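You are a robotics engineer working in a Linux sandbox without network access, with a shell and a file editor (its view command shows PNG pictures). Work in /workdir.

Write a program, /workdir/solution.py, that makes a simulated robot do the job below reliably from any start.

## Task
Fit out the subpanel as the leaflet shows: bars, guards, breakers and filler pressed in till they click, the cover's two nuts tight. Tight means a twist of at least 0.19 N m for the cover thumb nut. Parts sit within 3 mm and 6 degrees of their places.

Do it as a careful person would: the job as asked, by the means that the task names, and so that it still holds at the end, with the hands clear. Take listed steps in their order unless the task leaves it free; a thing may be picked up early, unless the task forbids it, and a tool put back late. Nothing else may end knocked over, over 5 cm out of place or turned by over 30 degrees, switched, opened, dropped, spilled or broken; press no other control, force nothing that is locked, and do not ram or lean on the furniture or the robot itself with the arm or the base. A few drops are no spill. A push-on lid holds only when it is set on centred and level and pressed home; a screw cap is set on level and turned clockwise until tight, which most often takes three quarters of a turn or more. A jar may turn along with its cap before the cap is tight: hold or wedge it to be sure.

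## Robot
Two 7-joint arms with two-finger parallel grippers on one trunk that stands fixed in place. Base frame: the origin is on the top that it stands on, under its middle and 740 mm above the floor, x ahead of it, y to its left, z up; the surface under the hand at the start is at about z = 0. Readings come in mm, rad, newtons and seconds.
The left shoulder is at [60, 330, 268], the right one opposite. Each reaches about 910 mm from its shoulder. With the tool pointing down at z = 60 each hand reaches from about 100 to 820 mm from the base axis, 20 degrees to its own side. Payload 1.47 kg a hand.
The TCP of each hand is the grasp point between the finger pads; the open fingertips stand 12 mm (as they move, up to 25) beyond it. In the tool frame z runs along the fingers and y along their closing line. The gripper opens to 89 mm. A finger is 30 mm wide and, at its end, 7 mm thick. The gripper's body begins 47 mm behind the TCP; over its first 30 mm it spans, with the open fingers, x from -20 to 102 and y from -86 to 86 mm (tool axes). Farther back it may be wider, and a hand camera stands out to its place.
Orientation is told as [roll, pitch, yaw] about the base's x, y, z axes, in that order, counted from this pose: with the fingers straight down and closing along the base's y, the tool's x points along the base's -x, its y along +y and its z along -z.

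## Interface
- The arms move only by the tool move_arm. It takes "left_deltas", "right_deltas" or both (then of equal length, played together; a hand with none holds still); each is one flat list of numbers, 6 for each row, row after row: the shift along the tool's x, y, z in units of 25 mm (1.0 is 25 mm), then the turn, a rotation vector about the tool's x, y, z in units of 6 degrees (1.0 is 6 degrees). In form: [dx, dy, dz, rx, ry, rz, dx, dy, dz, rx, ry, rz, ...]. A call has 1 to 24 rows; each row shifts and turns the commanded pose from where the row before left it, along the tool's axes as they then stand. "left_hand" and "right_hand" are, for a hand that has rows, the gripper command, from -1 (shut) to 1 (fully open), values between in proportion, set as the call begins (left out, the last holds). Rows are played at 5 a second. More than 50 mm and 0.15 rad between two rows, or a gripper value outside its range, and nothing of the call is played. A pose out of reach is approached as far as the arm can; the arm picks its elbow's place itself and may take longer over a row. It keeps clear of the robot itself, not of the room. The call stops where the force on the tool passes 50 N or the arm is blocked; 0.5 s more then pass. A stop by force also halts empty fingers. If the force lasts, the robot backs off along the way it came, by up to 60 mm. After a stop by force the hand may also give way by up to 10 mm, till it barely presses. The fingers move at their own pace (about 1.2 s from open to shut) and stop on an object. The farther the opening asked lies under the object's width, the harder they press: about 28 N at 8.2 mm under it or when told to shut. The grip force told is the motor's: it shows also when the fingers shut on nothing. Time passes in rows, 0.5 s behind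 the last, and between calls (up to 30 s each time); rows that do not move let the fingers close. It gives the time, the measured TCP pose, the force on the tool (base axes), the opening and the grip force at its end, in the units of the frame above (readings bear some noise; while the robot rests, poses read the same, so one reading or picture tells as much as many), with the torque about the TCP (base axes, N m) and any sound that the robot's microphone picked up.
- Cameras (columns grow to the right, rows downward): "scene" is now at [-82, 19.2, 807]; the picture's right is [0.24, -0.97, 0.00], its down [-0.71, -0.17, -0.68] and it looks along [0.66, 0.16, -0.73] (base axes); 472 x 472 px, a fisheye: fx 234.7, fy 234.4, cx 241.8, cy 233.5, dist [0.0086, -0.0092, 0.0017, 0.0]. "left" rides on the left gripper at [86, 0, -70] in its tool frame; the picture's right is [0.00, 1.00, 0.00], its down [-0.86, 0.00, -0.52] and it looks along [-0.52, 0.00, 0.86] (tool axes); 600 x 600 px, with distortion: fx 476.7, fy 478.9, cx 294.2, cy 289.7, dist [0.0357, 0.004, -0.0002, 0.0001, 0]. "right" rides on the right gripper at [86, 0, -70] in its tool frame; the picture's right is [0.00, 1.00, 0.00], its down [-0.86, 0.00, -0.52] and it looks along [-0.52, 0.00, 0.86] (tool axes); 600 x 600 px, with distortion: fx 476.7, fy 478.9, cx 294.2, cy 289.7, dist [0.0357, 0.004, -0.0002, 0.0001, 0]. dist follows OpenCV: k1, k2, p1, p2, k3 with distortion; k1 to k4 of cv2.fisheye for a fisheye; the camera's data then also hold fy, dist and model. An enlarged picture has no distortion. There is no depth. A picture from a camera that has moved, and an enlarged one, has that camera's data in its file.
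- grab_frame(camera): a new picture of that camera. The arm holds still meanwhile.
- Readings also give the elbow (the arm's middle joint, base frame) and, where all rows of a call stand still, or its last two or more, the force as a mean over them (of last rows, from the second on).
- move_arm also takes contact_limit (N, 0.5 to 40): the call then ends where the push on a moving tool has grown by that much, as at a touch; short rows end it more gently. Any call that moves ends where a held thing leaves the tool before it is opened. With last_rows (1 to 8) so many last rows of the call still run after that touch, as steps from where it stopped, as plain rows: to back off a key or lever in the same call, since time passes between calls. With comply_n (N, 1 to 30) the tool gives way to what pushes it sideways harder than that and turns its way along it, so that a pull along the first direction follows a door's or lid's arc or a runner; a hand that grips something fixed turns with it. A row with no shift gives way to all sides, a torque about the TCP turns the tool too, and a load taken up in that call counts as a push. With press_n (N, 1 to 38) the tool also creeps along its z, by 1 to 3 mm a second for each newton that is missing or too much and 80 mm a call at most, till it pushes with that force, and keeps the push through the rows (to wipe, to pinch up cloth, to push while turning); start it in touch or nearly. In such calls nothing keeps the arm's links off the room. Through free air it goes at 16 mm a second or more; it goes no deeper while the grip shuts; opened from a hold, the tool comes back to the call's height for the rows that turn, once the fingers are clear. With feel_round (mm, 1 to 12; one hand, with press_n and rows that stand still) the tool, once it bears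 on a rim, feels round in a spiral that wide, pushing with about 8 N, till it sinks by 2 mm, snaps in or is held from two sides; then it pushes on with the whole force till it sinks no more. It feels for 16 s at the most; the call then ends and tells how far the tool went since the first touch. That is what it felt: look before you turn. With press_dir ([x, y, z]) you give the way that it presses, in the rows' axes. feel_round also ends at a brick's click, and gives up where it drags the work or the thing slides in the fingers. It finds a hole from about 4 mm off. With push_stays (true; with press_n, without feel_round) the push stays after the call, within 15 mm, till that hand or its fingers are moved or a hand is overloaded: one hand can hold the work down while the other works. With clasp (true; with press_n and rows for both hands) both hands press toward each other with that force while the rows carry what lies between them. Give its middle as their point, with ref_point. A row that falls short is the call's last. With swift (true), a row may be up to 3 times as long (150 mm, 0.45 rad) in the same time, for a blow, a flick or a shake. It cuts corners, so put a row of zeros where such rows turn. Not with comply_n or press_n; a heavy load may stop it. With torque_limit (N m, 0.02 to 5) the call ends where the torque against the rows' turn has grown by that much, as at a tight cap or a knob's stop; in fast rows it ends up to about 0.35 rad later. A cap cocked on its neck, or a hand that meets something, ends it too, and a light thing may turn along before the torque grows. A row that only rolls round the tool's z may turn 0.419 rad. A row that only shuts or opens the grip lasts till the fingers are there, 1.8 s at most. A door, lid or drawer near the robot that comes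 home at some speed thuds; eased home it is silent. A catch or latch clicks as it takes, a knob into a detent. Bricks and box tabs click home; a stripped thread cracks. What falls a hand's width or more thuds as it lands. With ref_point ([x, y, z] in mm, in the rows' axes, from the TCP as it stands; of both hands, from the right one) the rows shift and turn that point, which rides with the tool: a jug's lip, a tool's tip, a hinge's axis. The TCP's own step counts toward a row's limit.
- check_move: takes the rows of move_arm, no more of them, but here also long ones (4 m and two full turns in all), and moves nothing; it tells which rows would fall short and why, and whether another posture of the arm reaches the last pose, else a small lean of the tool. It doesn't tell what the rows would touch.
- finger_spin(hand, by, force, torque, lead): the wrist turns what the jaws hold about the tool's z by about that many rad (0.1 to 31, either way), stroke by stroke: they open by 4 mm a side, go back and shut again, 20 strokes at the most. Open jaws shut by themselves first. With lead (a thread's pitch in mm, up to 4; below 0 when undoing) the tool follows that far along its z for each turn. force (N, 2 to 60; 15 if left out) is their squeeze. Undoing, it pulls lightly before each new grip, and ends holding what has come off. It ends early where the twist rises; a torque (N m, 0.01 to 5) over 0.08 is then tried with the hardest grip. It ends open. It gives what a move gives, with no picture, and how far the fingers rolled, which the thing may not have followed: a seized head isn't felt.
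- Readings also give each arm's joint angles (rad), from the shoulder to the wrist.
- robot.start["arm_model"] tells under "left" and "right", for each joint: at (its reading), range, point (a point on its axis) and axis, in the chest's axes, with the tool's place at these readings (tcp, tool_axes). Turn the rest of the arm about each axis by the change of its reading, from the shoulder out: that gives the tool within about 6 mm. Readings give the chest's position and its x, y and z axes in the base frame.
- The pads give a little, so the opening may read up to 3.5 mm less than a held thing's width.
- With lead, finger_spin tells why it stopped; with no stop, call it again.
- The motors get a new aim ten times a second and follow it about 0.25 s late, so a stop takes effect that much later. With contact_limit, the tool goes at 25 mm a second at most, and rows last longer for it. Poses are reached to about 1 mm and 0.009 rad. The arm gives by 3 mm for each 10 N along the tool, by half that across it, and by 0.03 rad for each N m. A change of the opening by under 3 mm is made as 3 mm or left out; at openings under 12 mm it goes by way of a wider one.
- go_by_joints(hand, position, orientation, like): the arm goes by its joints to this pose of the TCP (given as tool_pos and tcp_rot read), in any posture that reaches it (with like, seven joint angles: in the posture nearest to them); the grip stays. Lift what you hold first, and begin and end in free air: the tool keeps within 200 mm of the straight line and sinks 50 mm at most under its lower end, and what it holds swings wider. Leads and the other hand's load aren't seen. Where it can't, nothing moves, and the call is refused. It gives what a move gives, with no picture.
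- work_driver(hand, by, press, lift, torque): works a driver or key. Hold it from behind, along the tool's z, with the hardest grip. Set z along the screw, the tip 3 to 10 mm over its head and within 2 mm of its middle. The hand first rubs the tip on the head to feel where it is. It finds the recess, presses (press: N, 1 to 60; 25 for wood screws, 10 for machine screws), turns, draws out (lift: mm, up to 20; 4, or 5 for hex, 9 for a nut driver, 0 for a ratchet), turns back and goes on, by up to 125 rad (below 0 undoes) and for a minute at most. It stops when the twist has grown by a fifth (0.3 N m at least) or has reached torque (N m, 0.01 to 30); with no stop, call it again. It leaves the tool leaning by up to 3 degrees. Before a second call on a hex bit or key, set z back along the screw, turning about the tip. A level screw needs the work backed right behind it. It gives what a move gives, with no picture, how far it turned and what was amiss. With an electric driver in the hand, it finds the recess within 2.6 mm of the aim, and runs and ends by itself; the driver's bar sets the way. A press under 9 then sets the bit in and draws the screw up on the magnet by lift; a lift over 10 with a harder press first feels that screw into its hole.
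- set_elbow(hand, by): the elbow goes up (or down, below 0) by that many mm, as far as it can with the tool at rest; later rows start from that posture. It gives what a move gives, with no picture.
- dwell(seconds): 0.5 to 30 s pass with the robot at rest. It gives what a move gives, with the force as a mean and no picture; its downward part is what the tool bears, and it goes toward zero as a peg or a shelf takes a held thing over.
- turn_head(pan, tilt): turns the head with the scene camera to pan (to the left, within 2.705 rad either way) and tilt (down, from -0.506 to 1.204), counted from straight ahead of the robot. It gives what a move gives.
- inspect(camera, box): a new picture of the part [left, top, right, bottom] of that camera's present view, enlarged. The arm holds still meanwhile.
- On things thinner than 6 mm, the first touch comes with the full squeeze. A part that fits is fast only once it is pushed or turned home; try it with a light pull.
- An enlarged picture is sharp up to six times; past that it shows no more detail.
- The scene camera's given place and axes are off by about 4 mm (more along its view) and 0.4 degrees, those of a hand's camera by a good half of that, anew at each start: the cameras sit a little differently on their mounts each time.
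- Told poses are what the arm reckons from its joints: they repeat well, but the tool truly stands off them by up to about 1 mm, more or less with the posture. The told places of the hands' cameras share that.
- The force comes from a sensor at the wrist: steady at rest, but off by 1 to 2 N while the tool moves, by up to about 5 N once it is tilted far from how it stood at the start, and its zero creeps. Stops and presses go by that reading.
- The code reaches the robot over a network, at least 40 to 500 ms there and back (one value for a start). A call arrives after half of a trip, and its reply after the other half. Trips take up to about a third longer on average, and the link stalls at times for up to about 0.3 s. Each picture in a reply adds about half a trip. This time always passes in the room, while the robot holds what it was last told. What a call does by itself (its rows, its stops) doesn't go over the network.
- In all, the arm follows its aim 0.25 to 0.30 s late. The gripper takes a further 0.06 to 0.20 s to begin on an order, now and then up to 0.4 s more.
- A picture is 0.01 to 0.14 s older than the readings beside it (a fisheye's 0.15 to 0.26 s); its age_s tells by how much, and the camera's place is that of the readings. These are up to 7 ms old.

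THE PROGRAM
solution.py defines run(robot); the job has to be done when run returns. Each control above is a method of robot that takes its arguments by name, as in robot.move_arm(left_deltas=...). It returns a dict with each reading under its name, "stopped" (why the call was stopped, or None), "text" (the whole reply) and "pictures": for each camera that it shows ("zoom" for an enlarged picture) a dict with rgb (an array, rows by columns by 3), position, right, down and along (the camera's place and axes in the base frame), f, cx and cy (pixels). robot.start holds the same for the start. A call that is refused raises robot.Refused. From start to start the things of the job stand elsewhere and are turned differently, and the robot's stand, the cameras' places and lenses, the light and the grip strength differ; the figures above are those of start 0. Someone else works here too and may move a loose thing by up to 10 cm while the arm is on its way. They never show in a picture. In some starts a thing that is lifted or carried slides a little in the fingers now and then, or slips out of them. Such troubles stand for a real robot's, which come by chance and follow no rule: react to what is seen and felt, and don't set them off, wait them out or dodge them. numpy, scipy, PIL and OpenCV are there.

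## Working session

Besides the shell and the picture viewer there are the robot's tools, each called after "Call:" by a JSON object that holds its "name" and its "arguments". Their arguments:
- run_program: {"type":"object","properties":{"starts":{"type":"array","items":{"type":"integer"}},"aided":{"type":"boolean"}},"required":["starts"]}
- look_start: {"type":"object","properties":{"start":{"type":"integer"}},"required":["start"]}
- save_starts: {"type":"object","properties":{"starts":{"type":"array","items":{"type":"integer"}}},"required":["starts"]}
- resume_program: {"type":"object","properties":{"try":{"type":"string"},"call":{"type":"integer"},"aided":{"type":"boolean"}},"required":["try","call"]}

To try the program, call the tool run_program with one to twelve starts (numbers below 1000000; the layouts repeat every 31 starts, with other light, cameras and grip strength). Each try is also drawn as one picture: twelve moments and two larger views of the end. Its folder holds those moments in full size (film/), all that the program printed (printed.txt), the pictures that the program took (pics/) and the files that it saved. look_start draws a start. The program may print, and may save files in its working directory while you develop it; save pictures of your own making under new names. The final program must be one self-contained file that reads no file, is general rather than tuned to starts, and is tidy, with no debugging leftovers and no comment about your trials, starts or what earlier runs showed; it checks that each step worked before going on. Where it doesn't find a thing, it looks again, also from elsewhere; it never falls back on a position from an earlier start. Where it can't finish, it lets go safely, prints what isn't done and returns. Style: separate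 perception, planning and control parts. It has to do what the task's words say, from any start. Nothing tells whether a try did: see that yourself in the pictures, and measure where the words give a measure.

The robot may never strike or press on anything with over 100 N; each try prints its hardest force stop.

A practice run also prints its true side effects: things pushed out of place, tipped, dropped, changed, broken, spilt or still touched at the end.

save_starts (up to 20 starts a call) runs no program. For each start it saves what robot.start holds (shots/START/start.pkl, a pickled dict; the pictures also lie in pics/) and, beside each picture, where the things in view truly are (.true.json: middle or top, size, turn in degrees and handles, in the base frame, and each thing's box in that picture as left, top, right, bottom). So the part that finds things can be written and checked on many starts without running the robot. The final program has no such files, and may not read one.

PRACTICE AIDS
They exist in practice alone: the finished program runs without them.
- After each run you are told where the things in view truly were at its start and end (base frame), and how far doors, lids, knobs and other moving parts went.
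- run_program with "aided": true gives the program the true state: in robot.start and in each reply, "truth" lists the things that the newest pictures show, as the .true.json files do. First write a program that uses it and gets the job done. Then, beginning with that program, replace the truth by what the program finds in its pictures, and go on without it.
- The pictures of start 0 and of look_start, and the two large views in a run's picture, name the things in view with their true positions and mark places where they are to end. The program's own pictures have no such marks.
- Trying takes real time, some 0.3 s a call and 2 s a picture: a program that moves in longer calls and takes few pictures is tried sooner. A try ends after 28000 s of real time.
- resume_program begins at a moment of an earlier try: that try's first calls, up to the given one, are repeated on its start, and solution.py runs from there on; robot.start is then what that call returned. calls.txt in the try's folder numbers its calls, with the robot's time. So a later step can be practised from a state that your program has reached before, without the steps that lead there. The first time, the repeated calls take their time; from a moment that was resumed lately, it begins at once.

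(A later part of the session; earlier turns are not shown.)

View /tmp/m.png

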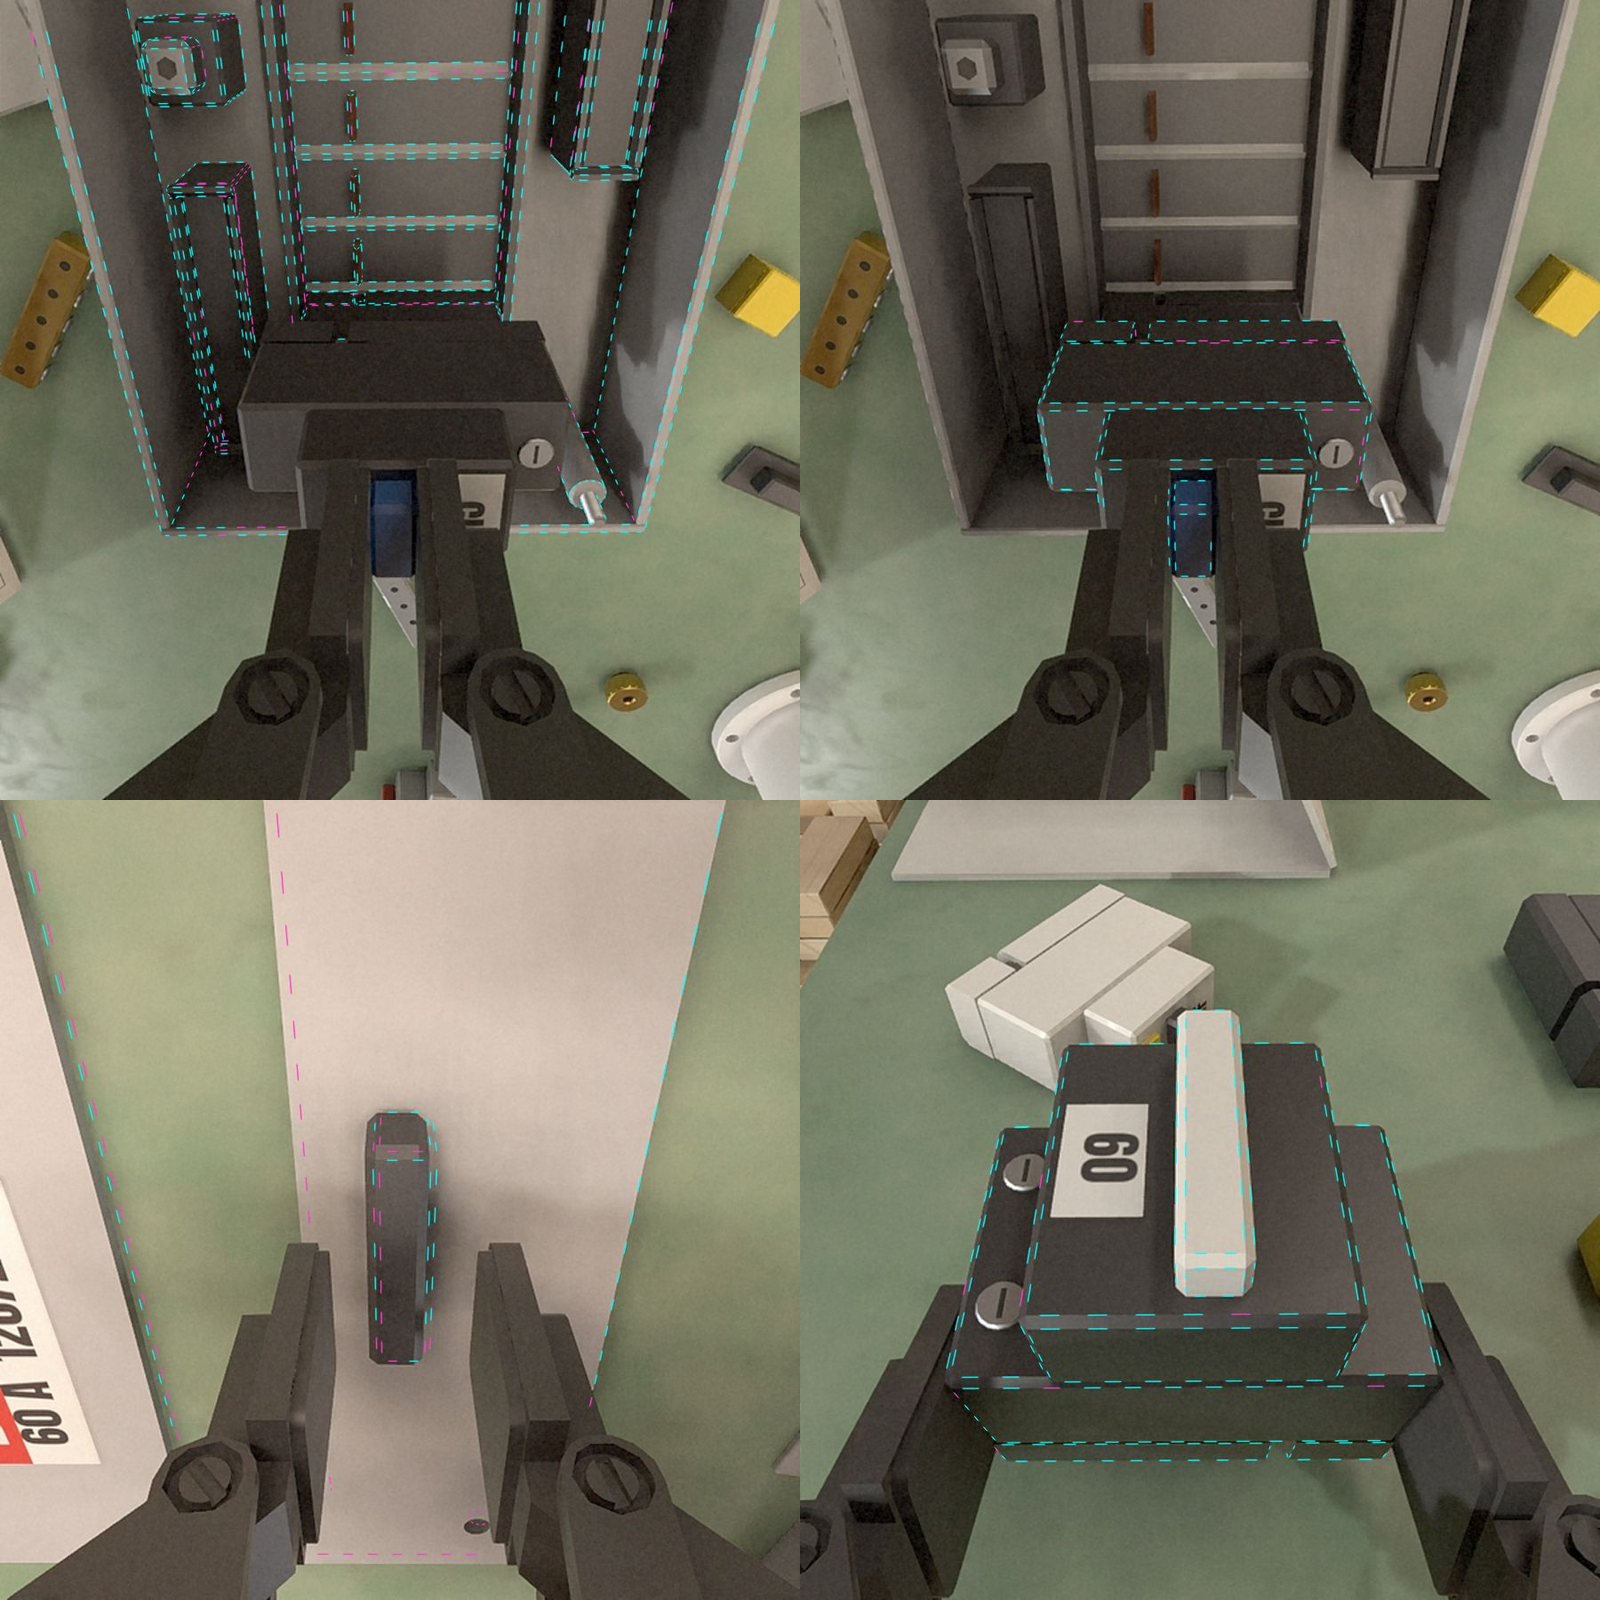

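```bash
cd /workdir; wc -l src/*.py dev/*.py; cat src/a_geometry.py src/b_models.py
```

```text
   176 src/a_geometry.py
   195 src/b_models.py
   184 src/c_matching.py
   338 src/d_scene.py
    66 src/e_kinematics.py
   321 src/f_planner.py
   135 src/g_control.py
   140 src/h_scout.py
   142 src/i_job.py
    49 dev/base.py
     8 dev/build.py
    13 dev/data.py
    10 dev/dev_list.py
    12 dev/dev_list2.py
    32 dev/dimfit.py
    41 dev/exp1.py
    22 dev/exp2.py
    19 dev/exp3.py
    28 dev/exp4.py
    33 dev/exp5.py
    17 dev/exp6.py
   103 dev/hook.py
    42 dev/kin.py
    67 dev/lib.py
    21 dev/mont.py
     2 dev/pic.py
    67 dev/sweep.py
    30 dev/t_detect.py
    20 dev/t_plan.py
    13 dev/tri.py
    59 dev/x_ctl.py
  2405 total
import functools
import itertools
import math
from collections import Counter, namedtuple

import cv2
import numpy as np
from scipy.spatial import ConvexHull
from scipy.spatial.transform import Rotation

# =============================================================================
# Geometry: millimetres and radians; a pose is a 4 x 4 matrix
# =============================================================================

X, Y, Z = np.eye(3)
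DEG = math.pi / 180


def pose(position=(0, 0, 0), rotation=np.eye(3)):
    T = np.eye(4)
    T[:3, :3], T[:3, 3] = rotation, position
    return T


def shift(x=0.0, y=0.0, z=0.0):
    return pose((x, y, z))


def turn(axis, angle):
    return pose(rotation=Rotation.from_rotvec(np.multiply(axis, angle)).as_matrix())


def flat(x, y, yaw):
    c, s = math.cos(yaw), math.sin(yaw)
    return np.array([[c, -s, 0, x], [s, c, 0, y], [0, 0, 1, 0], [0, 0, 0, 1]])


def nudge(v):
    """The pose of a shift and a rotation vector, six numbers."""
    return pose(v[:3], Rotation.from_rotvec(v[3:6]).as_matrix())


def inverse(T):
    return pose(-T[:3, :3].T @ T[:3, 3], T[:3, :3].T)


def apply(T, points):
    return np.asarray(points, float) @ T[:3, :3].T + T[:3, 3]


def apply_each(poses, points):
    """The points under each of several poses."""
    return points @ poses[:, :3, :3].transpose(0, 2, 1) + poses[:, None, :3, 3]


def raised(T, by):
    return shift(z=by) @ T


def rotvec(T):
    return Rotation.from_matrix(T[:3, :3]).as_rotvec()


def norm(v):
    return np.linalg.norm(v, axis=-1)


def unit(v):
    return v / np.maximum(norm(v), 1e-9)[..., None]


def wrap(angle):
    return (angle + math.pi) % (2 * math.pi) - math.pi


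def heading(v):
    return math.atan2(v[1], v[0])


def block(x, y, z, bevel=0.0):
    """Corners of a block given by three ranges, with all its edges bevelled."""
    spans = np.sort(np.array([x, y, z], float), axis=1)
    middle, half = spans.mean(1), np.diff(spans)[:, 0] / 2
    signs = np.array(list(itertools.product((-1, 1), repeat=3)))
    if not bevel:
        return middle + signs * half
    return np.vstack([middle + signs * (half - bevel * (1 - axis)) for axis in np.eye(3)])


def extrude(axis, span, outline):
    """Corners of a prism along x (0) or y (1); the outline is in the other of them and z."""
    return np.array([(a, b, z) if axis == 0 else (b, a, z) for a in span for b, z in outline], float)


def lathe(x, y, outline, sides=16):
    """Corners of an upright round body; the outline is in radius and height."""
    angles = np.arange(sides) * 2 * math.pi / sides
    return np.array([(x + r * math.cos(a), y + r * math.sin(a), z) for r, z in outline for a in angles])


def surface(solids, spacing):
    """Points spread over these solids' faces, their corners among them."""
    points = list(solids)
    for a, b, c in np.vstack([solid[ConvexHull(solid).simplices] for solid in solids]):
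        count = math.ceil(1.5 * max(norm(b - a), norm(c - a), norm(c - b)) / spacing)
        weights = np.mgrid[:count + 1, :count + 1].reshape(2, -1).T / count
        points.append(a + weights[weights.sum(1) <= 1] @ [b - a, c - a])
    points = np.vstack(points)
    return points[np.unique(np.floor(points / spacing), axis=0, return_index=True)[1]]


class Shape:
    """A union of convex solids, with its edges cut into short pieces for matching."""

    def __init__(self, solids, piece=8.0, marks=()):
        self.solids = [np.asarray(s, float) for s in solids]
        faces = [self._faces(s) for s in self.solids]
        most = max(map(len, faces))
        self.faces = np.array([np.vstack([f, np.repeat(f[:1], most - len(f), 0)]) for f in faces])
        self.corners = np.vstack(self.solids)
        self.low, self.high = self.corners.min(0), self.corners.max(0)
        edges = [e for s, f in zip(self.solids, faces) for e in self._edges(s, f)]
        edges += [(np.array(a, float), np.array(b, float), n, n) for a, b, n in marks]
        pieces = []
        for number, (a, b, n1, n2) in enumerate(edges):
            count = math.ceil(norm(b - a) / piece)
            for k in range(count):
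                pieces.append((a + (b - a) * (k + 0.5) / count, (b - a) / (2 * count), n1, n2, [number] * 3))
        pieces = np.array(pieces)
        middle, _, n1, n2, _ = pieces.transpose(1, 0, 2)
        seam = (self.holds(middle + 0.2 * (n1 - n2)) | self.holds(middle + 0.2 * (n2 - n1))) & ~self.holds(middle + 0.2 * (n1 + n2))
        self.middle, self.half, self.normal1, self.normal2, self.edge = pieces[~seam | (norm(n1 - n2) < 1e-6)].transpose(1, 0, 2)
        bend = (self.normal1 * self.normal2).sum(1)
        self.smooth = (bend > math.cos(25 * DEG)) & (bend < 0.9999)

    @staticmethod
    def _faces(corners):
        equations = ConvexHull(corners).equations
        return equations[np.unique(equations.round(4), axis=0, return_index=True)[1]]

    @staticmethod
    def _edges(corners, faces):
        on = np.abs(corners @ faces[:, :3].T + faces[:, 3]) < 1e-3
        for i, j in zip(*np.nonzero(np.triu(on.T.astype(int) @ on, 1) >= 2)):
            ends = corners[on[:, i] & on[:, j]]
            along = ends @ np.cross(faces[i, :3], faces[j, :3])
            a, b = ends[along.argmin()], ends[along.argmax()]
            if norm(b - a) > 1.7:
                yield a, b, faces[i, :3], faces[j, :3]

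    def holds(self, points, grow=0.0):
        """Which points lie in the shape."""
        inside = np.zeros(points.shape[:-1], bool)
        for faces in self.faces:
            inside |= (points @ faces[:, :3].T + faces[:, 3] < grow).all(-1)
        return inside

    def hides(self, eye, points, grow=-0.15):
        """Which points lie in or behind the shape, seen from the eye (both in its frame)."""
        hidden = np.zeros(len(points), bool)
        for faces in self.faces:
            depth = faces[:, :3] @ eye + faces[:, 3] - grow
            slope = (points - eye) @ faces[:, :3].T
            cross = -depth / np.where(np.abs(slope) < 1e-9, 1e-9, slope)
            enter = np.where(slope <= -1e-9, cross, 0).max(1)
            leave = np.where(slope > -1e-9, cross, 1).min(1)
            hidden |= np.maximum(enter, 0) < np.minimum(leave, 1)
        return hidden

    def visible(self, eye):
        """Indices of the edge pieces that are seen from the eye."""
        sight = unit(eye - self.middle)
        front1, front2 = (sight * self.normal1).sum(1) > 0, (sight * self.normal2).sum(1) > 0
        index = np.nonzero(np.where(self.smooth, front1 ^ front2, front1 | front2))[0]
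        return index[~self.hides(eye, self.middle[index])]



# =============================================================================
# Models: the subpanel, its parts, the leaflet's steps and the gripper.
# The box's x runs to the robot's right and its y away from the robot.
# =============================================================================

SIDES = (-1, 1)


def span(half, middle=0.0):
    return middle - half, middle + half


class Kind:
    """A sort of thing: how it looks, how it can lie, and between which faces it can be pinched.

    painted: (paint, solid) pairs.
    ups: those of its axes that can point up when it lies still; so many of the first are the usual ones.
    repeat: how often it looks the same in a full turn about its z.
    pinches: (axis, block): the block's two faces across that axis take the fingers.
    """

    def __init__(self, name, painted, ups=(Z,), usual=1, repeat=1, pinches=(), marks=(), piece=6.0):
        self.name, self.usual, self.repeat, self.pinches = name, usual, repeat, pinches
        self.paints = [paint for paint, _ in painted]
        self.shape = Shape([solid for _, solid in painted], piece, marks)
        self.middle = (self.shape.low + self.shape.high) / 2
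        self.radius = norm(self.shape.corners - self.middle).max()
        self.twins = [turn(Z, 2 * math.pi * k / repeat) for k in range(repeat)]
        self.rests = [self._rest(up) for up in ups]

    def _rest(self, up):
        T = turn(X, math.pi) if up[2] < 0 else turn(np.cross(up, Z), math.pi / 2)
        middle = apply(T, self.middle)
        return shift(-middle[0], -middle[1], -apply(T, self.shape.corners)[:, 2].min()) @ T

    def rest_of(self, T):
        """The number of the rest that a thing in this pose is nearest to."""
        return int(np.argmax([max((T @ twin)[2, :3] @ rest[2, :3] for twin in self.twins) for rest in self.rests]))


def breaker(name, half, body, handle, button=False):
    foot = [(-half, 14), (half, 14)] + [(s * (half - inset), z) for s in SIDES for inset, z in ((0, 2.5), (2.3, 0))]
    casing, nose = block(span(half), span(36), (14, 44), 1.2), block(span(half), span(21), (44, 64), 1.2)
    lever = block(span(half - 3), (-2, 7), (64, 73), 1.2)
    painted = [(body, extrude(1, (-36, 13.8), foot)), (body, extrude(1, (18.2, 36), foot)),
               (body, casing), (body, nose), (handle, lever)]
    if button:
        painted.append(("yellow", block(span(5), (9.5, 17.5), (64, 67), 0.6)))
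    whole = block(span(half), span(36), (0, 44))
    pinches = [(1, whole), (1, nose), (0, whole), (0, block(span(half), span(21), (0, 64))),
               (2, block(span(half - 2), (-21, -2), (0, 64)))]
    return Kind(name, painted, (Z, X, -X, Y, -Y), 3, 1, pinches)


def bar(name, screws, paint):
    body = block(span(7 * screws + 1), span(6.5), (0, 16), 1.2)
    heads = [lathe(14 * k - 7 * (screws - 1), 0, [(3.9, 16), (3.9, 16.9)], 10) for k in range(screws)]
    return Kind(name, [(paint, solid) for solid in [body] + heads], (Z, Y, X, -Z), 2, 2, [(axis, body) for axis in range(3)])


def tray(x, y, inner, floor, top, wall, lead, deep):
    """A holder on its pedestal: four walls, each with a sloping lead-in."""
    def section(middle, half, s):
        return [(middle + s * (half + out), z) for out, z in ((0, floor), (wall, floor), (wall, top), (lead, top), (0, top - deep))]
    solids = [block(span(inner[0] + wall, x), span(inner[1] + wall, y), (4, floor), 1)]
    for s in SIDES:
        solids += [extrude(0, span(inner[0], x), section(y, inner[1], s)),
                   extrude(1, span(inner[1] + wall, y), section(x, inner[0], s))]
    return solids


def bay(number):
    return (number - 4.5) * 25.4


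RIM = 66.0
HOLDERS, LUGS, STUDS = [(35, -66), (-60, 66)], [(30, 66), (75, 66)], [(116, 56), (-116, -70)]


def box():
    solids = [block(span(131), span(91), (0, 4))]
    for s in SIDES:
        solids += [block(span(135), (s * 91, s * 95), (0, RIM + 0.3)), block((s * 131, s * 135), span(91), (0, RIM + 0.3)),
                   block((s * 135, s * 157), span(11), (0, 3))]
    solids += tray(0, 0, (101.9, 36.6), 19, 30, 5, 2, 3)
    solids += [extrude(1, span(36.6), [(bay(k + 0.5) + dx, z) for dx, z in ((-2.45, 19), (2.45, 19), (0, 21.6))]) for k in range(2, 8)]
    solids += [extrude(0, span(7, bay(k)), [(14.75, 19), (17.25, 19), (17.25, 28), (16, 31), (14.75, 28)]) for k in range(1, 9)]
    for (x, y), half in zip(HOLDERS, (36.5, 50.5)):
        solids += tray(x, y, (half, 7), 37, 41, 3.5, 1.8, 2)
    for x, y in LUGS:
        solids += [block(span(12, x), span(12, y), (4, 39), 1),
                   np.vstack([block(span(a, x), span(b, y), (39, top)) for a, b, top in ((7, 5, 51), (5, 7, 51), (5, 5, 53))])]
    for x, y in STUDS:
        solids += [lathe(x, y, [(7, 4), (7, RIM)]), lathe(x, y, [(3, RIM), (3, 82), (2, 83)])]
    return Kind("box", [("steel", solid) for solid in solids], piece=7.93)


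def cover():
    plate = [block(span(137), (s * 22.2, s * 97), (0, 2)) for s in SIDES] + [block((s * 103, s * 137), span(22.2), (0, 2)) for s in SIDES]
    handle = block(span(27), (-50, -38), (2, 22), 1.2)
    holes = [lathe(x, y, [(4, 2)], 12) for x, y in STUDS]
    marks = [(ring[k - 1], ring[k], Z) for ring in holes for k in range(12)]
    return Kind("cover", [("grey", solid) for solid in plate] + [("dark", handle)], pinches=[(1, handle)], marks=marks, piece=9.0)


def guard():
    walls = [block(span(11), (s * 7.4, s * 11), (0, 15)) for s in SIDES] + [block((s * 7.4, s * 11), span(7.4), (0, 15)) for s in SIDES]
    painted = [("yellow", solid) for solid in walls + [block(span(11), span(11), (15, 19), 0.9)]]
    return Kind("guard", painted, (Z, X, -Z), 1, 4, [(axis, block(span(11), span(11), (0, 19))) for axis in (0, 1)], piece=5.0)


def nut():
    marks = [(ring[k - 1], ring[k], normal) for z, normal in ((0, -Z), (14, Z)) for ring in [lathe(0, 0, [(3.5, z)], 10)] for k in range(10)]
    return Kind("nut", [("brass", lathe(0, 0, [(11, 0), (11, 14)], 24))], (Z, X), 1, 24,
                [(1, block(span(4), span(11), (0, 14)))], marks)


def filler():
    plug, handle = block(span(10.5), span(21.6), (0, 6)), block(span(6), span(16), (8, 18), 1.2)
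    painted = [("dark", plug), ("dark", block(span(12), span(26), (6, 8))), ("dark", handle)]
    return Kind("filler", painted, (Z, X, -Z), 1, 2, [(0, handle), (1, handle), (1, block(span(12), span(26), (3, 11)))], piece=5.0)


BOX, COVER, GUARD, NUT, FILLER = box(), cover(), guard(), nut(), filler()
GROUND_BAR, NEUTRAL_BAR = bar("ground bar", 5, "brass"), bar("neutral bar", 7, "silver")
MAIN = breaker("main breaker", 25, "dark", "white")
BLUE = breaker("blue breaker", 12, "dark", "blue")
RED = breaker("red breaker", 12, "grey", "red")
FAULT = breaker("ground fault breaker", 12, "white", "dark", button=True)
LEAFLET = Kind("leaflet", [("white", extrude(0, span(210), [(-96, 0), (-93, 0), (10, 265), (13, 265)])),
                           ("grey", block(span(210), (-92, 96), (0, 3)))], piece=20.0)
COLUMN = Kind("arm's foot", [("white", lathe(0, 0, [(64, 0), (64, 12)])), ("white", lathe(0, 0, [(50, 12), (50, 330)])),
                             ("white", block((-112, -50), span(22), (15, 70)))], piece=50.0)
MAST = Kind("mast", [("grey", lathe(0, 0, [(51, 0), (51, 50)])), ("dark", block((-70, 78), span(27), (50, 130))),
                     ("dark", np.vstack([lathe(-5, 0, [(24, 130)]), lathe(-85, 0, [(24, 850)])]))], piece=100.0)
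PARTS = [GROUND_BAR, NEUTRAL_BAR, GUARD, MAIN, BLUE, RED, FAULT, NUT, FILLER]

WIDEST = 89.0
CAMERA = pose((86, 0, -70), turn(Y, -0.5434)[:3, :3] @ turn(Z, math.pi / 2)[:3, :3])  # in the tool's frame
PAD = 15.5  # half the width of a finger


def fingertip(width):
    """How far the fingertips stand beyond the TCP at this opening."""
    return math.sqrt(55 ** 2 - (width / 2 - 8.9) ** 2) - 29.5


def fingers(width):
    tip, inner = fingertip(width), width / 2
    solids = []
    for s in SIDES:
        solids += [block(span(PAD), (s * inner, s * (inner + 7)), (tip - 42, tip)),
                   block(span(8.5), (s * (inner + 7), s * (inner + 13)), (tip - 46, tip - 10))]
    return solids


def hand(width):
    """The gripper behind its fingers, with its camera."""
    tip, inner = fingertip(width), width / 2
    link = [(inner + 5, tip - 42), (inner + 16, tip - 42), (inner + 38, tip - 65), (inner + 48, tip - 76), (inner + 36, tip - 86), (inner, tip - 70)]
    camera = block((73, 117), span(14), (-100, -62))
    return [extrude(0, span(12), [(s * y, z) for y, z in link]) for s in SIDES] + [
        np.vstack([block(span(22), span(50), (-60, -47)), block(span(38), span(45), (-150, -130))]),
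        block((-58, -32), span(16), (-120, -82)), camera, np.vstack([block((80, 95), span(8), (-100, -85)), block((30, 40), span(8), (-135, -120))])]


def hanging(position, yaw, lean=0.0):
    """A tool pose with the camera toward yaw; lean tips the fingers toward the camera's side."""
    return pose(position) @ turn(Z, yaw) @ turn(X, math.pi) @ turn(Y, lean)


Grip = namedtuple("Grip", "tool width")  # the tool's pose in the thing's frame, and the thing's width there
Step = namedtuple("Step", "name kind seat grips")


def from_above(width, tip, places, yaws=(0, math.pi)):
    """Grips with the fingertips at this height of a part, which leave them room at its seat."""
    return [Grip(hanging((x, y, tip + fingertip(width)), yaw), width) for x, y in places for yaw in yaws]


def leaflet_steps():
    along_bar = from_above(13, 6, [(x, 0) for x in (0, -10, 10, -20, 20)])
    by_handle = from_above(9, 65, [(0, 2.5)])
    steps = [Step(kind.name, kind, shift(*at, 37), along_bar) for kind, at in zip((GROUND_BAR, NEUTRAL_BAR), HOLDERS)]
    steps += [Step(f"{which} guard", GUARD, shift(*at, 39), from_above(22, 5, [(0, 0)], (math.pi / 2, -math.pi / 2)))
              for which, at in zip(("left", "right"), LUGS)]
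    steps += [Step(MAIN.name, MAIN, shift(bay(1.5), 0, 19), by_handle)]
    steps += [Step(f"{kind.name} in bay {n}", kind, shift(bay(n), 0, 19), by_handle) for kind, n in ((BLUE, 3), (BLUE, 6), (RED, 4), (RED, 5))]
    steps += [Step(FAULT.name, FAULT, shift(bay(7), 0, 19), from_above(42, 50, [(5, 0)]))]
    steps += [Step(COVER.name, COVER, shift(z=RIM), from_above(12, 7, [(0, -44)]))]
    steps += [Step(f"{which} nut", NUT, shift(*at, RIM + 2), from_above(22, 3, [(0, 0)], np.arange(4) * math.pi / 2))
              for which, at in zip(("far", "near"), STUDS)]
    return steps + [Step(FILLER.name, FILLER, shift(bay(8), 0, RIM - 4), from_above(32, 9.5, [(4.5, 0)]))]
```

```bash
cd /workdir; cat src/c_matching.py
```

```text
# =============================================================================
# Perception, part 1: pictures, and matching shapes to their edges
# =============================================================================


def fill(image, points, value=1):
    """Paints the convex hull of these points."""
    cv2.fillConvexPoly(image, cv2.convexHull(np.rint(np.clip(points, -3e4, 3e4) * 8).astype(np.int32)), value, shift=3)


def widen(image, by):
    """Spreads the highest values of an image by so many pixels; below 0, the lowest."""
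    size = 2 * round(abs(by)) + 1
    disc = cv2.getStructuringElement(cv2.MORPH_ELLIPSE, (size, size))
    return (cv2.dilate if by > 0 else cv2.erode)(image.astype(np.uint8) if image.dtype == bool else image, disc)


class View:
    """An undistorted picture of a hand's camera; mount is the camera's true pose, counted from the told one."""

    def __init__(self, picture, camera="", mount=np.eye(4), blockers=()):
        self.camera, self.rgb, self.f = camera, np.asarray(picture["rgb"]), picture["f"]
        self.centre = np.array([picture["cx"], picture["cy"]])
        self.size = len(self.rgb[0]), len(self.rgb)
        axes = np.array([picture["right"], picture["down"], picture["along"]]).T
        self.told = pose(picture["position"], Rotation.from_matrix(axes).as_matrix())
        self.pose, self.tool = self.told @ mount, self.told @ inverse(CAMERA)
        self.blockers = list(blockers)  # (shape, pose) of known things that may hide others
        self.tone = cv2.GaussianBlur(np.sqrt(self.rgb.astype(np.float32) / 255), (0, 0), 0.7)

    def pixels(self, points):
        """Pixels of points in the camera's frame."""
        return points[..., :2] / np.maximum(points[..., 2:], 1.0) * self.f + self.centre

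    def project(self, points):
        return self.pixels(apply(inverse(self.pose), points))

    def ground(self, pixels, height=0.0):
        """Where the rays of these pixels meet a level plane."""
        rays = (np.asarray(pixels, float) - self.centre) / self.f
        rays = np.concatenate([rays, np.ones_like(rays[..., :1])], -1) @ self.pose[:3, :3].T
        return self.pose[:3, 3] + rays * (height - self.pose[2, 3]) / np.minimum(rays[..., 2:], -0.02)

    def inside(self, pixels, margin=2):
        return ((pixels > margin) & (pixels < np.subtract(self.size, 1 + margin))).all(-1)

    def blocked(self, points, own=None):
        """Which points lie behind the known things; own: the (shape, pose) that they belong to."""
        hidden = np.zeros(len(points), bool)
        for shape, T in self.blockers:
            if not (own and shape is own[0] and norm(T[:3, 3] - own[1][:3, 3]) < (15 if shape.high[0] < 100 else 100)):
                back = inverse(T)
                hidden |= shape.hides(apply(back, self.pose[:3, 3]), apply(back, points), 0.3)
        return hidden

    def outline(self, solids, T, grow=0):
        """The pixels that these solids cover, and so many more all round."""
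        mask = np.zeros(self.size[::-1], np.uint8)
        for solid in solids:
            corners = apply(inverse(self.pose) @ T, solid)
            ahead, behind = corners[corners[:, 2] >= 20], corners[corners[:, 2] < 20]
            cuts = behind + (ahead[:, None] - behind) * (20 - behind[:, 2:]) / (ahead[:, None, 2:] - behind[:, 2:])
            if len(ahead):
                fill(mask, self.pixels(np.vstack([ahead, cuts.reshape(-1, 3)])))
        return widen(mask, grow) > 0

    def sample(self, pixels, image=None):
        image = self.tone if image is None else image
        rows = pixels.reshape(len(pixels), -1, 2).astype(np.float32)
        values = cv2.remap(image, rows, None, cv2.INTER_LINEAR, borderMode=cv2.BORDER_REPLICATE)
        return values.reshape(pixels.shape[:-1] + image.shape[2:])


class Edges:
    """The picture's edges that run beside the visible edge pieces of a shape."""

    def __init__(self, view, shape, T, reach):
        """T is the shape's pose in the camera's frame; reach is how far to look, in mm."""
        index = shape.visible(inverse(T)[:3, 3])
        middle, half = apply(T, shape.middle[index]), shape.half[index] @ T[:3, :3].T
        at = view.pixels(middle)
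        run = view.pixels(middle + 0.8 * half) - at
        keep = view.inside(at, 4) & (middle[:, 2] > 30) & (norm(run) > 1.0)
        keep[keep] = ~view.blocked(apply(view.pose, middle[keep]), (shape, view.pose @ T))
        self.view, self.index, self.points = view, index[keep], shape.middle[index[keep]]
        self.at, self.across = at[keep], unit(run[keep])[:, ::-1] * (1, -1)
        self.pixel = middle[keep, 2] / view.f  # mm for each pixel
        self.weight = np.minimum(1, norm(run[keep]) * self.pixel / 2.5)
        self.offset, self.strength = np.zeros((2, len(self.at), 1))
        if len(self.at):
            self._find_peaks(run[keep], reach)

    def _find_peaks(self, run, reach):
        count = int(np.clip(2 * reach / np.median(self.pixel), 8, 160))
        steps = np.arange(-count - 2, count + 3) / 2
        along = np.linspace(-1, 1, 7)[:, None] * run[:, None, None]
        profile = self.view.sample(self.at[:, None, None] + steps[:, None, None] * self.across[:, None, None] + along)
        profile = profile.mean(2)
        slope = norm(profile[:, 2:] - profile[:, :-2])
        before, here, after = slope[:, :-2], slope[:, 1:-1], slope[:, 2:]
        peak = (here > before) & (here >= after)
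        offset = steps[2:-2] + 0.25 * (after - before) / np.maximum(2 * here - before - after, 1e-6)
        strength = np.where(peak, here ** 2 / (here ** 2 + 0.015 ** 2), 0) * (0.75 + 0.25 * here / (here + 0.05))
        best = np.argsort(-strength, axis=1)[:, :4 + count // 8]
        self.offset = np.take_along_axis(np.where(peak, offset, 0), best, 1) * self.pixel[:, None]
        self.strength = np.take_along_axis(strength, best, 1)

    def moved(self, T):
        """How far each piece moves across itself, in mm, if the shape has this pose instead."""
        return ((self.view.pixels(apply(T, self.points)) - self.at) * self.across).sum(1) * self.pixel

    def likeness(self, moved, blur):
        """For pieces moved by so much: how well they lie on each of the edges found."""
        width = np.hypot(blur, 0.55 * self.pixel).reshape((-1,) + (1,) * moved.ndim)
        spread = (len(self.at),) + (1,) * (moved.ndim - 1) + (self.offset.shape[1],)
        gap = (moved[..., None] - self.offset.reshape(spread)) / width
        return self.strength.reshape(spread) * np.exp(-0.5 * gap ** 2)


class Match:
    """Finds the numbers x for which shapes lie best on the edges of pictures.

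    Each term is (view, shape, place); place(x) is the shape's pose in that view's camera.
    """

    def __init__(self, terms, spread, start=None):
        self.terms, self.spread = terms, np.asarray(spread, float)
        self.x = np.zeros(len(spread)) if start is None else np.array(start, float)
        self.support = self.seen = 0.0
        self.doubt = self.spread.copy()

    def _measure(self, reach):
        self.edges = [Edges(view, shape, place(self.x), reach) for view, shape, place in self.terms]
        steps = np.diag(self.spread * 1e-3)
        self.slopes = [np.stack([e.moved(place(self.x + step)) * 1e3 for step in steps], 1)
                       for e, (_, _, place) in zip(self.edges, self.terms)]
        return sum(len(e.at) for e in self.edges) >= 4

    def search(self, reach, tries=1500):
        """Look for the best fit among all that move the edges by up to about reach mm."""
        if not self._measure(reach):
            return self
        rng = np.random.default_rng(0)
        slopes = np.vstack(self.slopes)
        values, axes = np.linalg.eigh(slopes.T @ slopes / len(slopes))
        scale = np.sqrt(np.maximum(values, 1e-9))
        grid = np.linspace(-reach, reach, 161)
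        rows = np.arange(len(slopes))[:, None]
        best, width = np.zeros((1, len(self.x))), reach / 2.5
        while width > 0.15:
            table = np.vstack([e.weight[:, None] * e.likeness(np.tile(grid, (len(e.at), 1)), 0.15 + width / 4).max(2)
                               for e in self.edges])
            table[:, (0, -1)] = 0
            jitter = rng.standard_normal((tries, len(self.x))) * np.minimum(1, width / scale)
            trials = np.vstack([best, best[np.arange(tries) % len(best)] + jitter @ axes.T])
            cells = np.clip(np.rint((slopes @ trials.T / reach + 1) * 80), 0, 160).astype(int)
            score = table[rows, cells].mean(0) - 0.002 * ((trials + self.x / self.spread) ** 2).sum(1)
            best, width = trials[np.argsort(-score)[:40]], width * 0.6
        self.x = self.x + best[0] * self.spread
        return self

    def refine(self, blurs=(0.5, 0.3, 0.15)):
        """Settle on the nearest edges; support then tells what share of the pieces lie on one."""
        for blur in blurs:
            if not self._measure(4 * blur + 1):
                self.support = self.seen = 0.0
                return self
            step = np.zeros(len(self.x))
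            for _ in range(6):
                normal, pull = np.eye(len(step)), -self.x / self.spread
                for e, slopes in zip(self.edges, self.slopes):
                    like = e.likeness(slopes @ step, blur)
                    like *= (e.weight / (like.sum(1) + 0.1) / (0.3 ** 2 + e.pixel ** 2))[:, None]
                    normal += slopes.T @ (slopes * like.sum(1)[:, None])
                    pull = pull + slopes.T @ (like * e.offset).sum(1)
                step = np.linalg.solve(normal, pull)
            self.x = self.x + step * self.spread
        self.doubt = np.sqrt(np.diag(np.linalg.inv(normal))) * self.spread
        self.fits = [e.likeness(slopes @ step, 0.3).max(1, initial=0) for e, slopes in zip(self.edges, self.slopes)]
        self.seen = sum(e.weight.sum() for e in self.edges)
        self.support = sum(e.weight @ fit for e, fit in zip(self.edges, self.fits)) / self.seen
        return self
```

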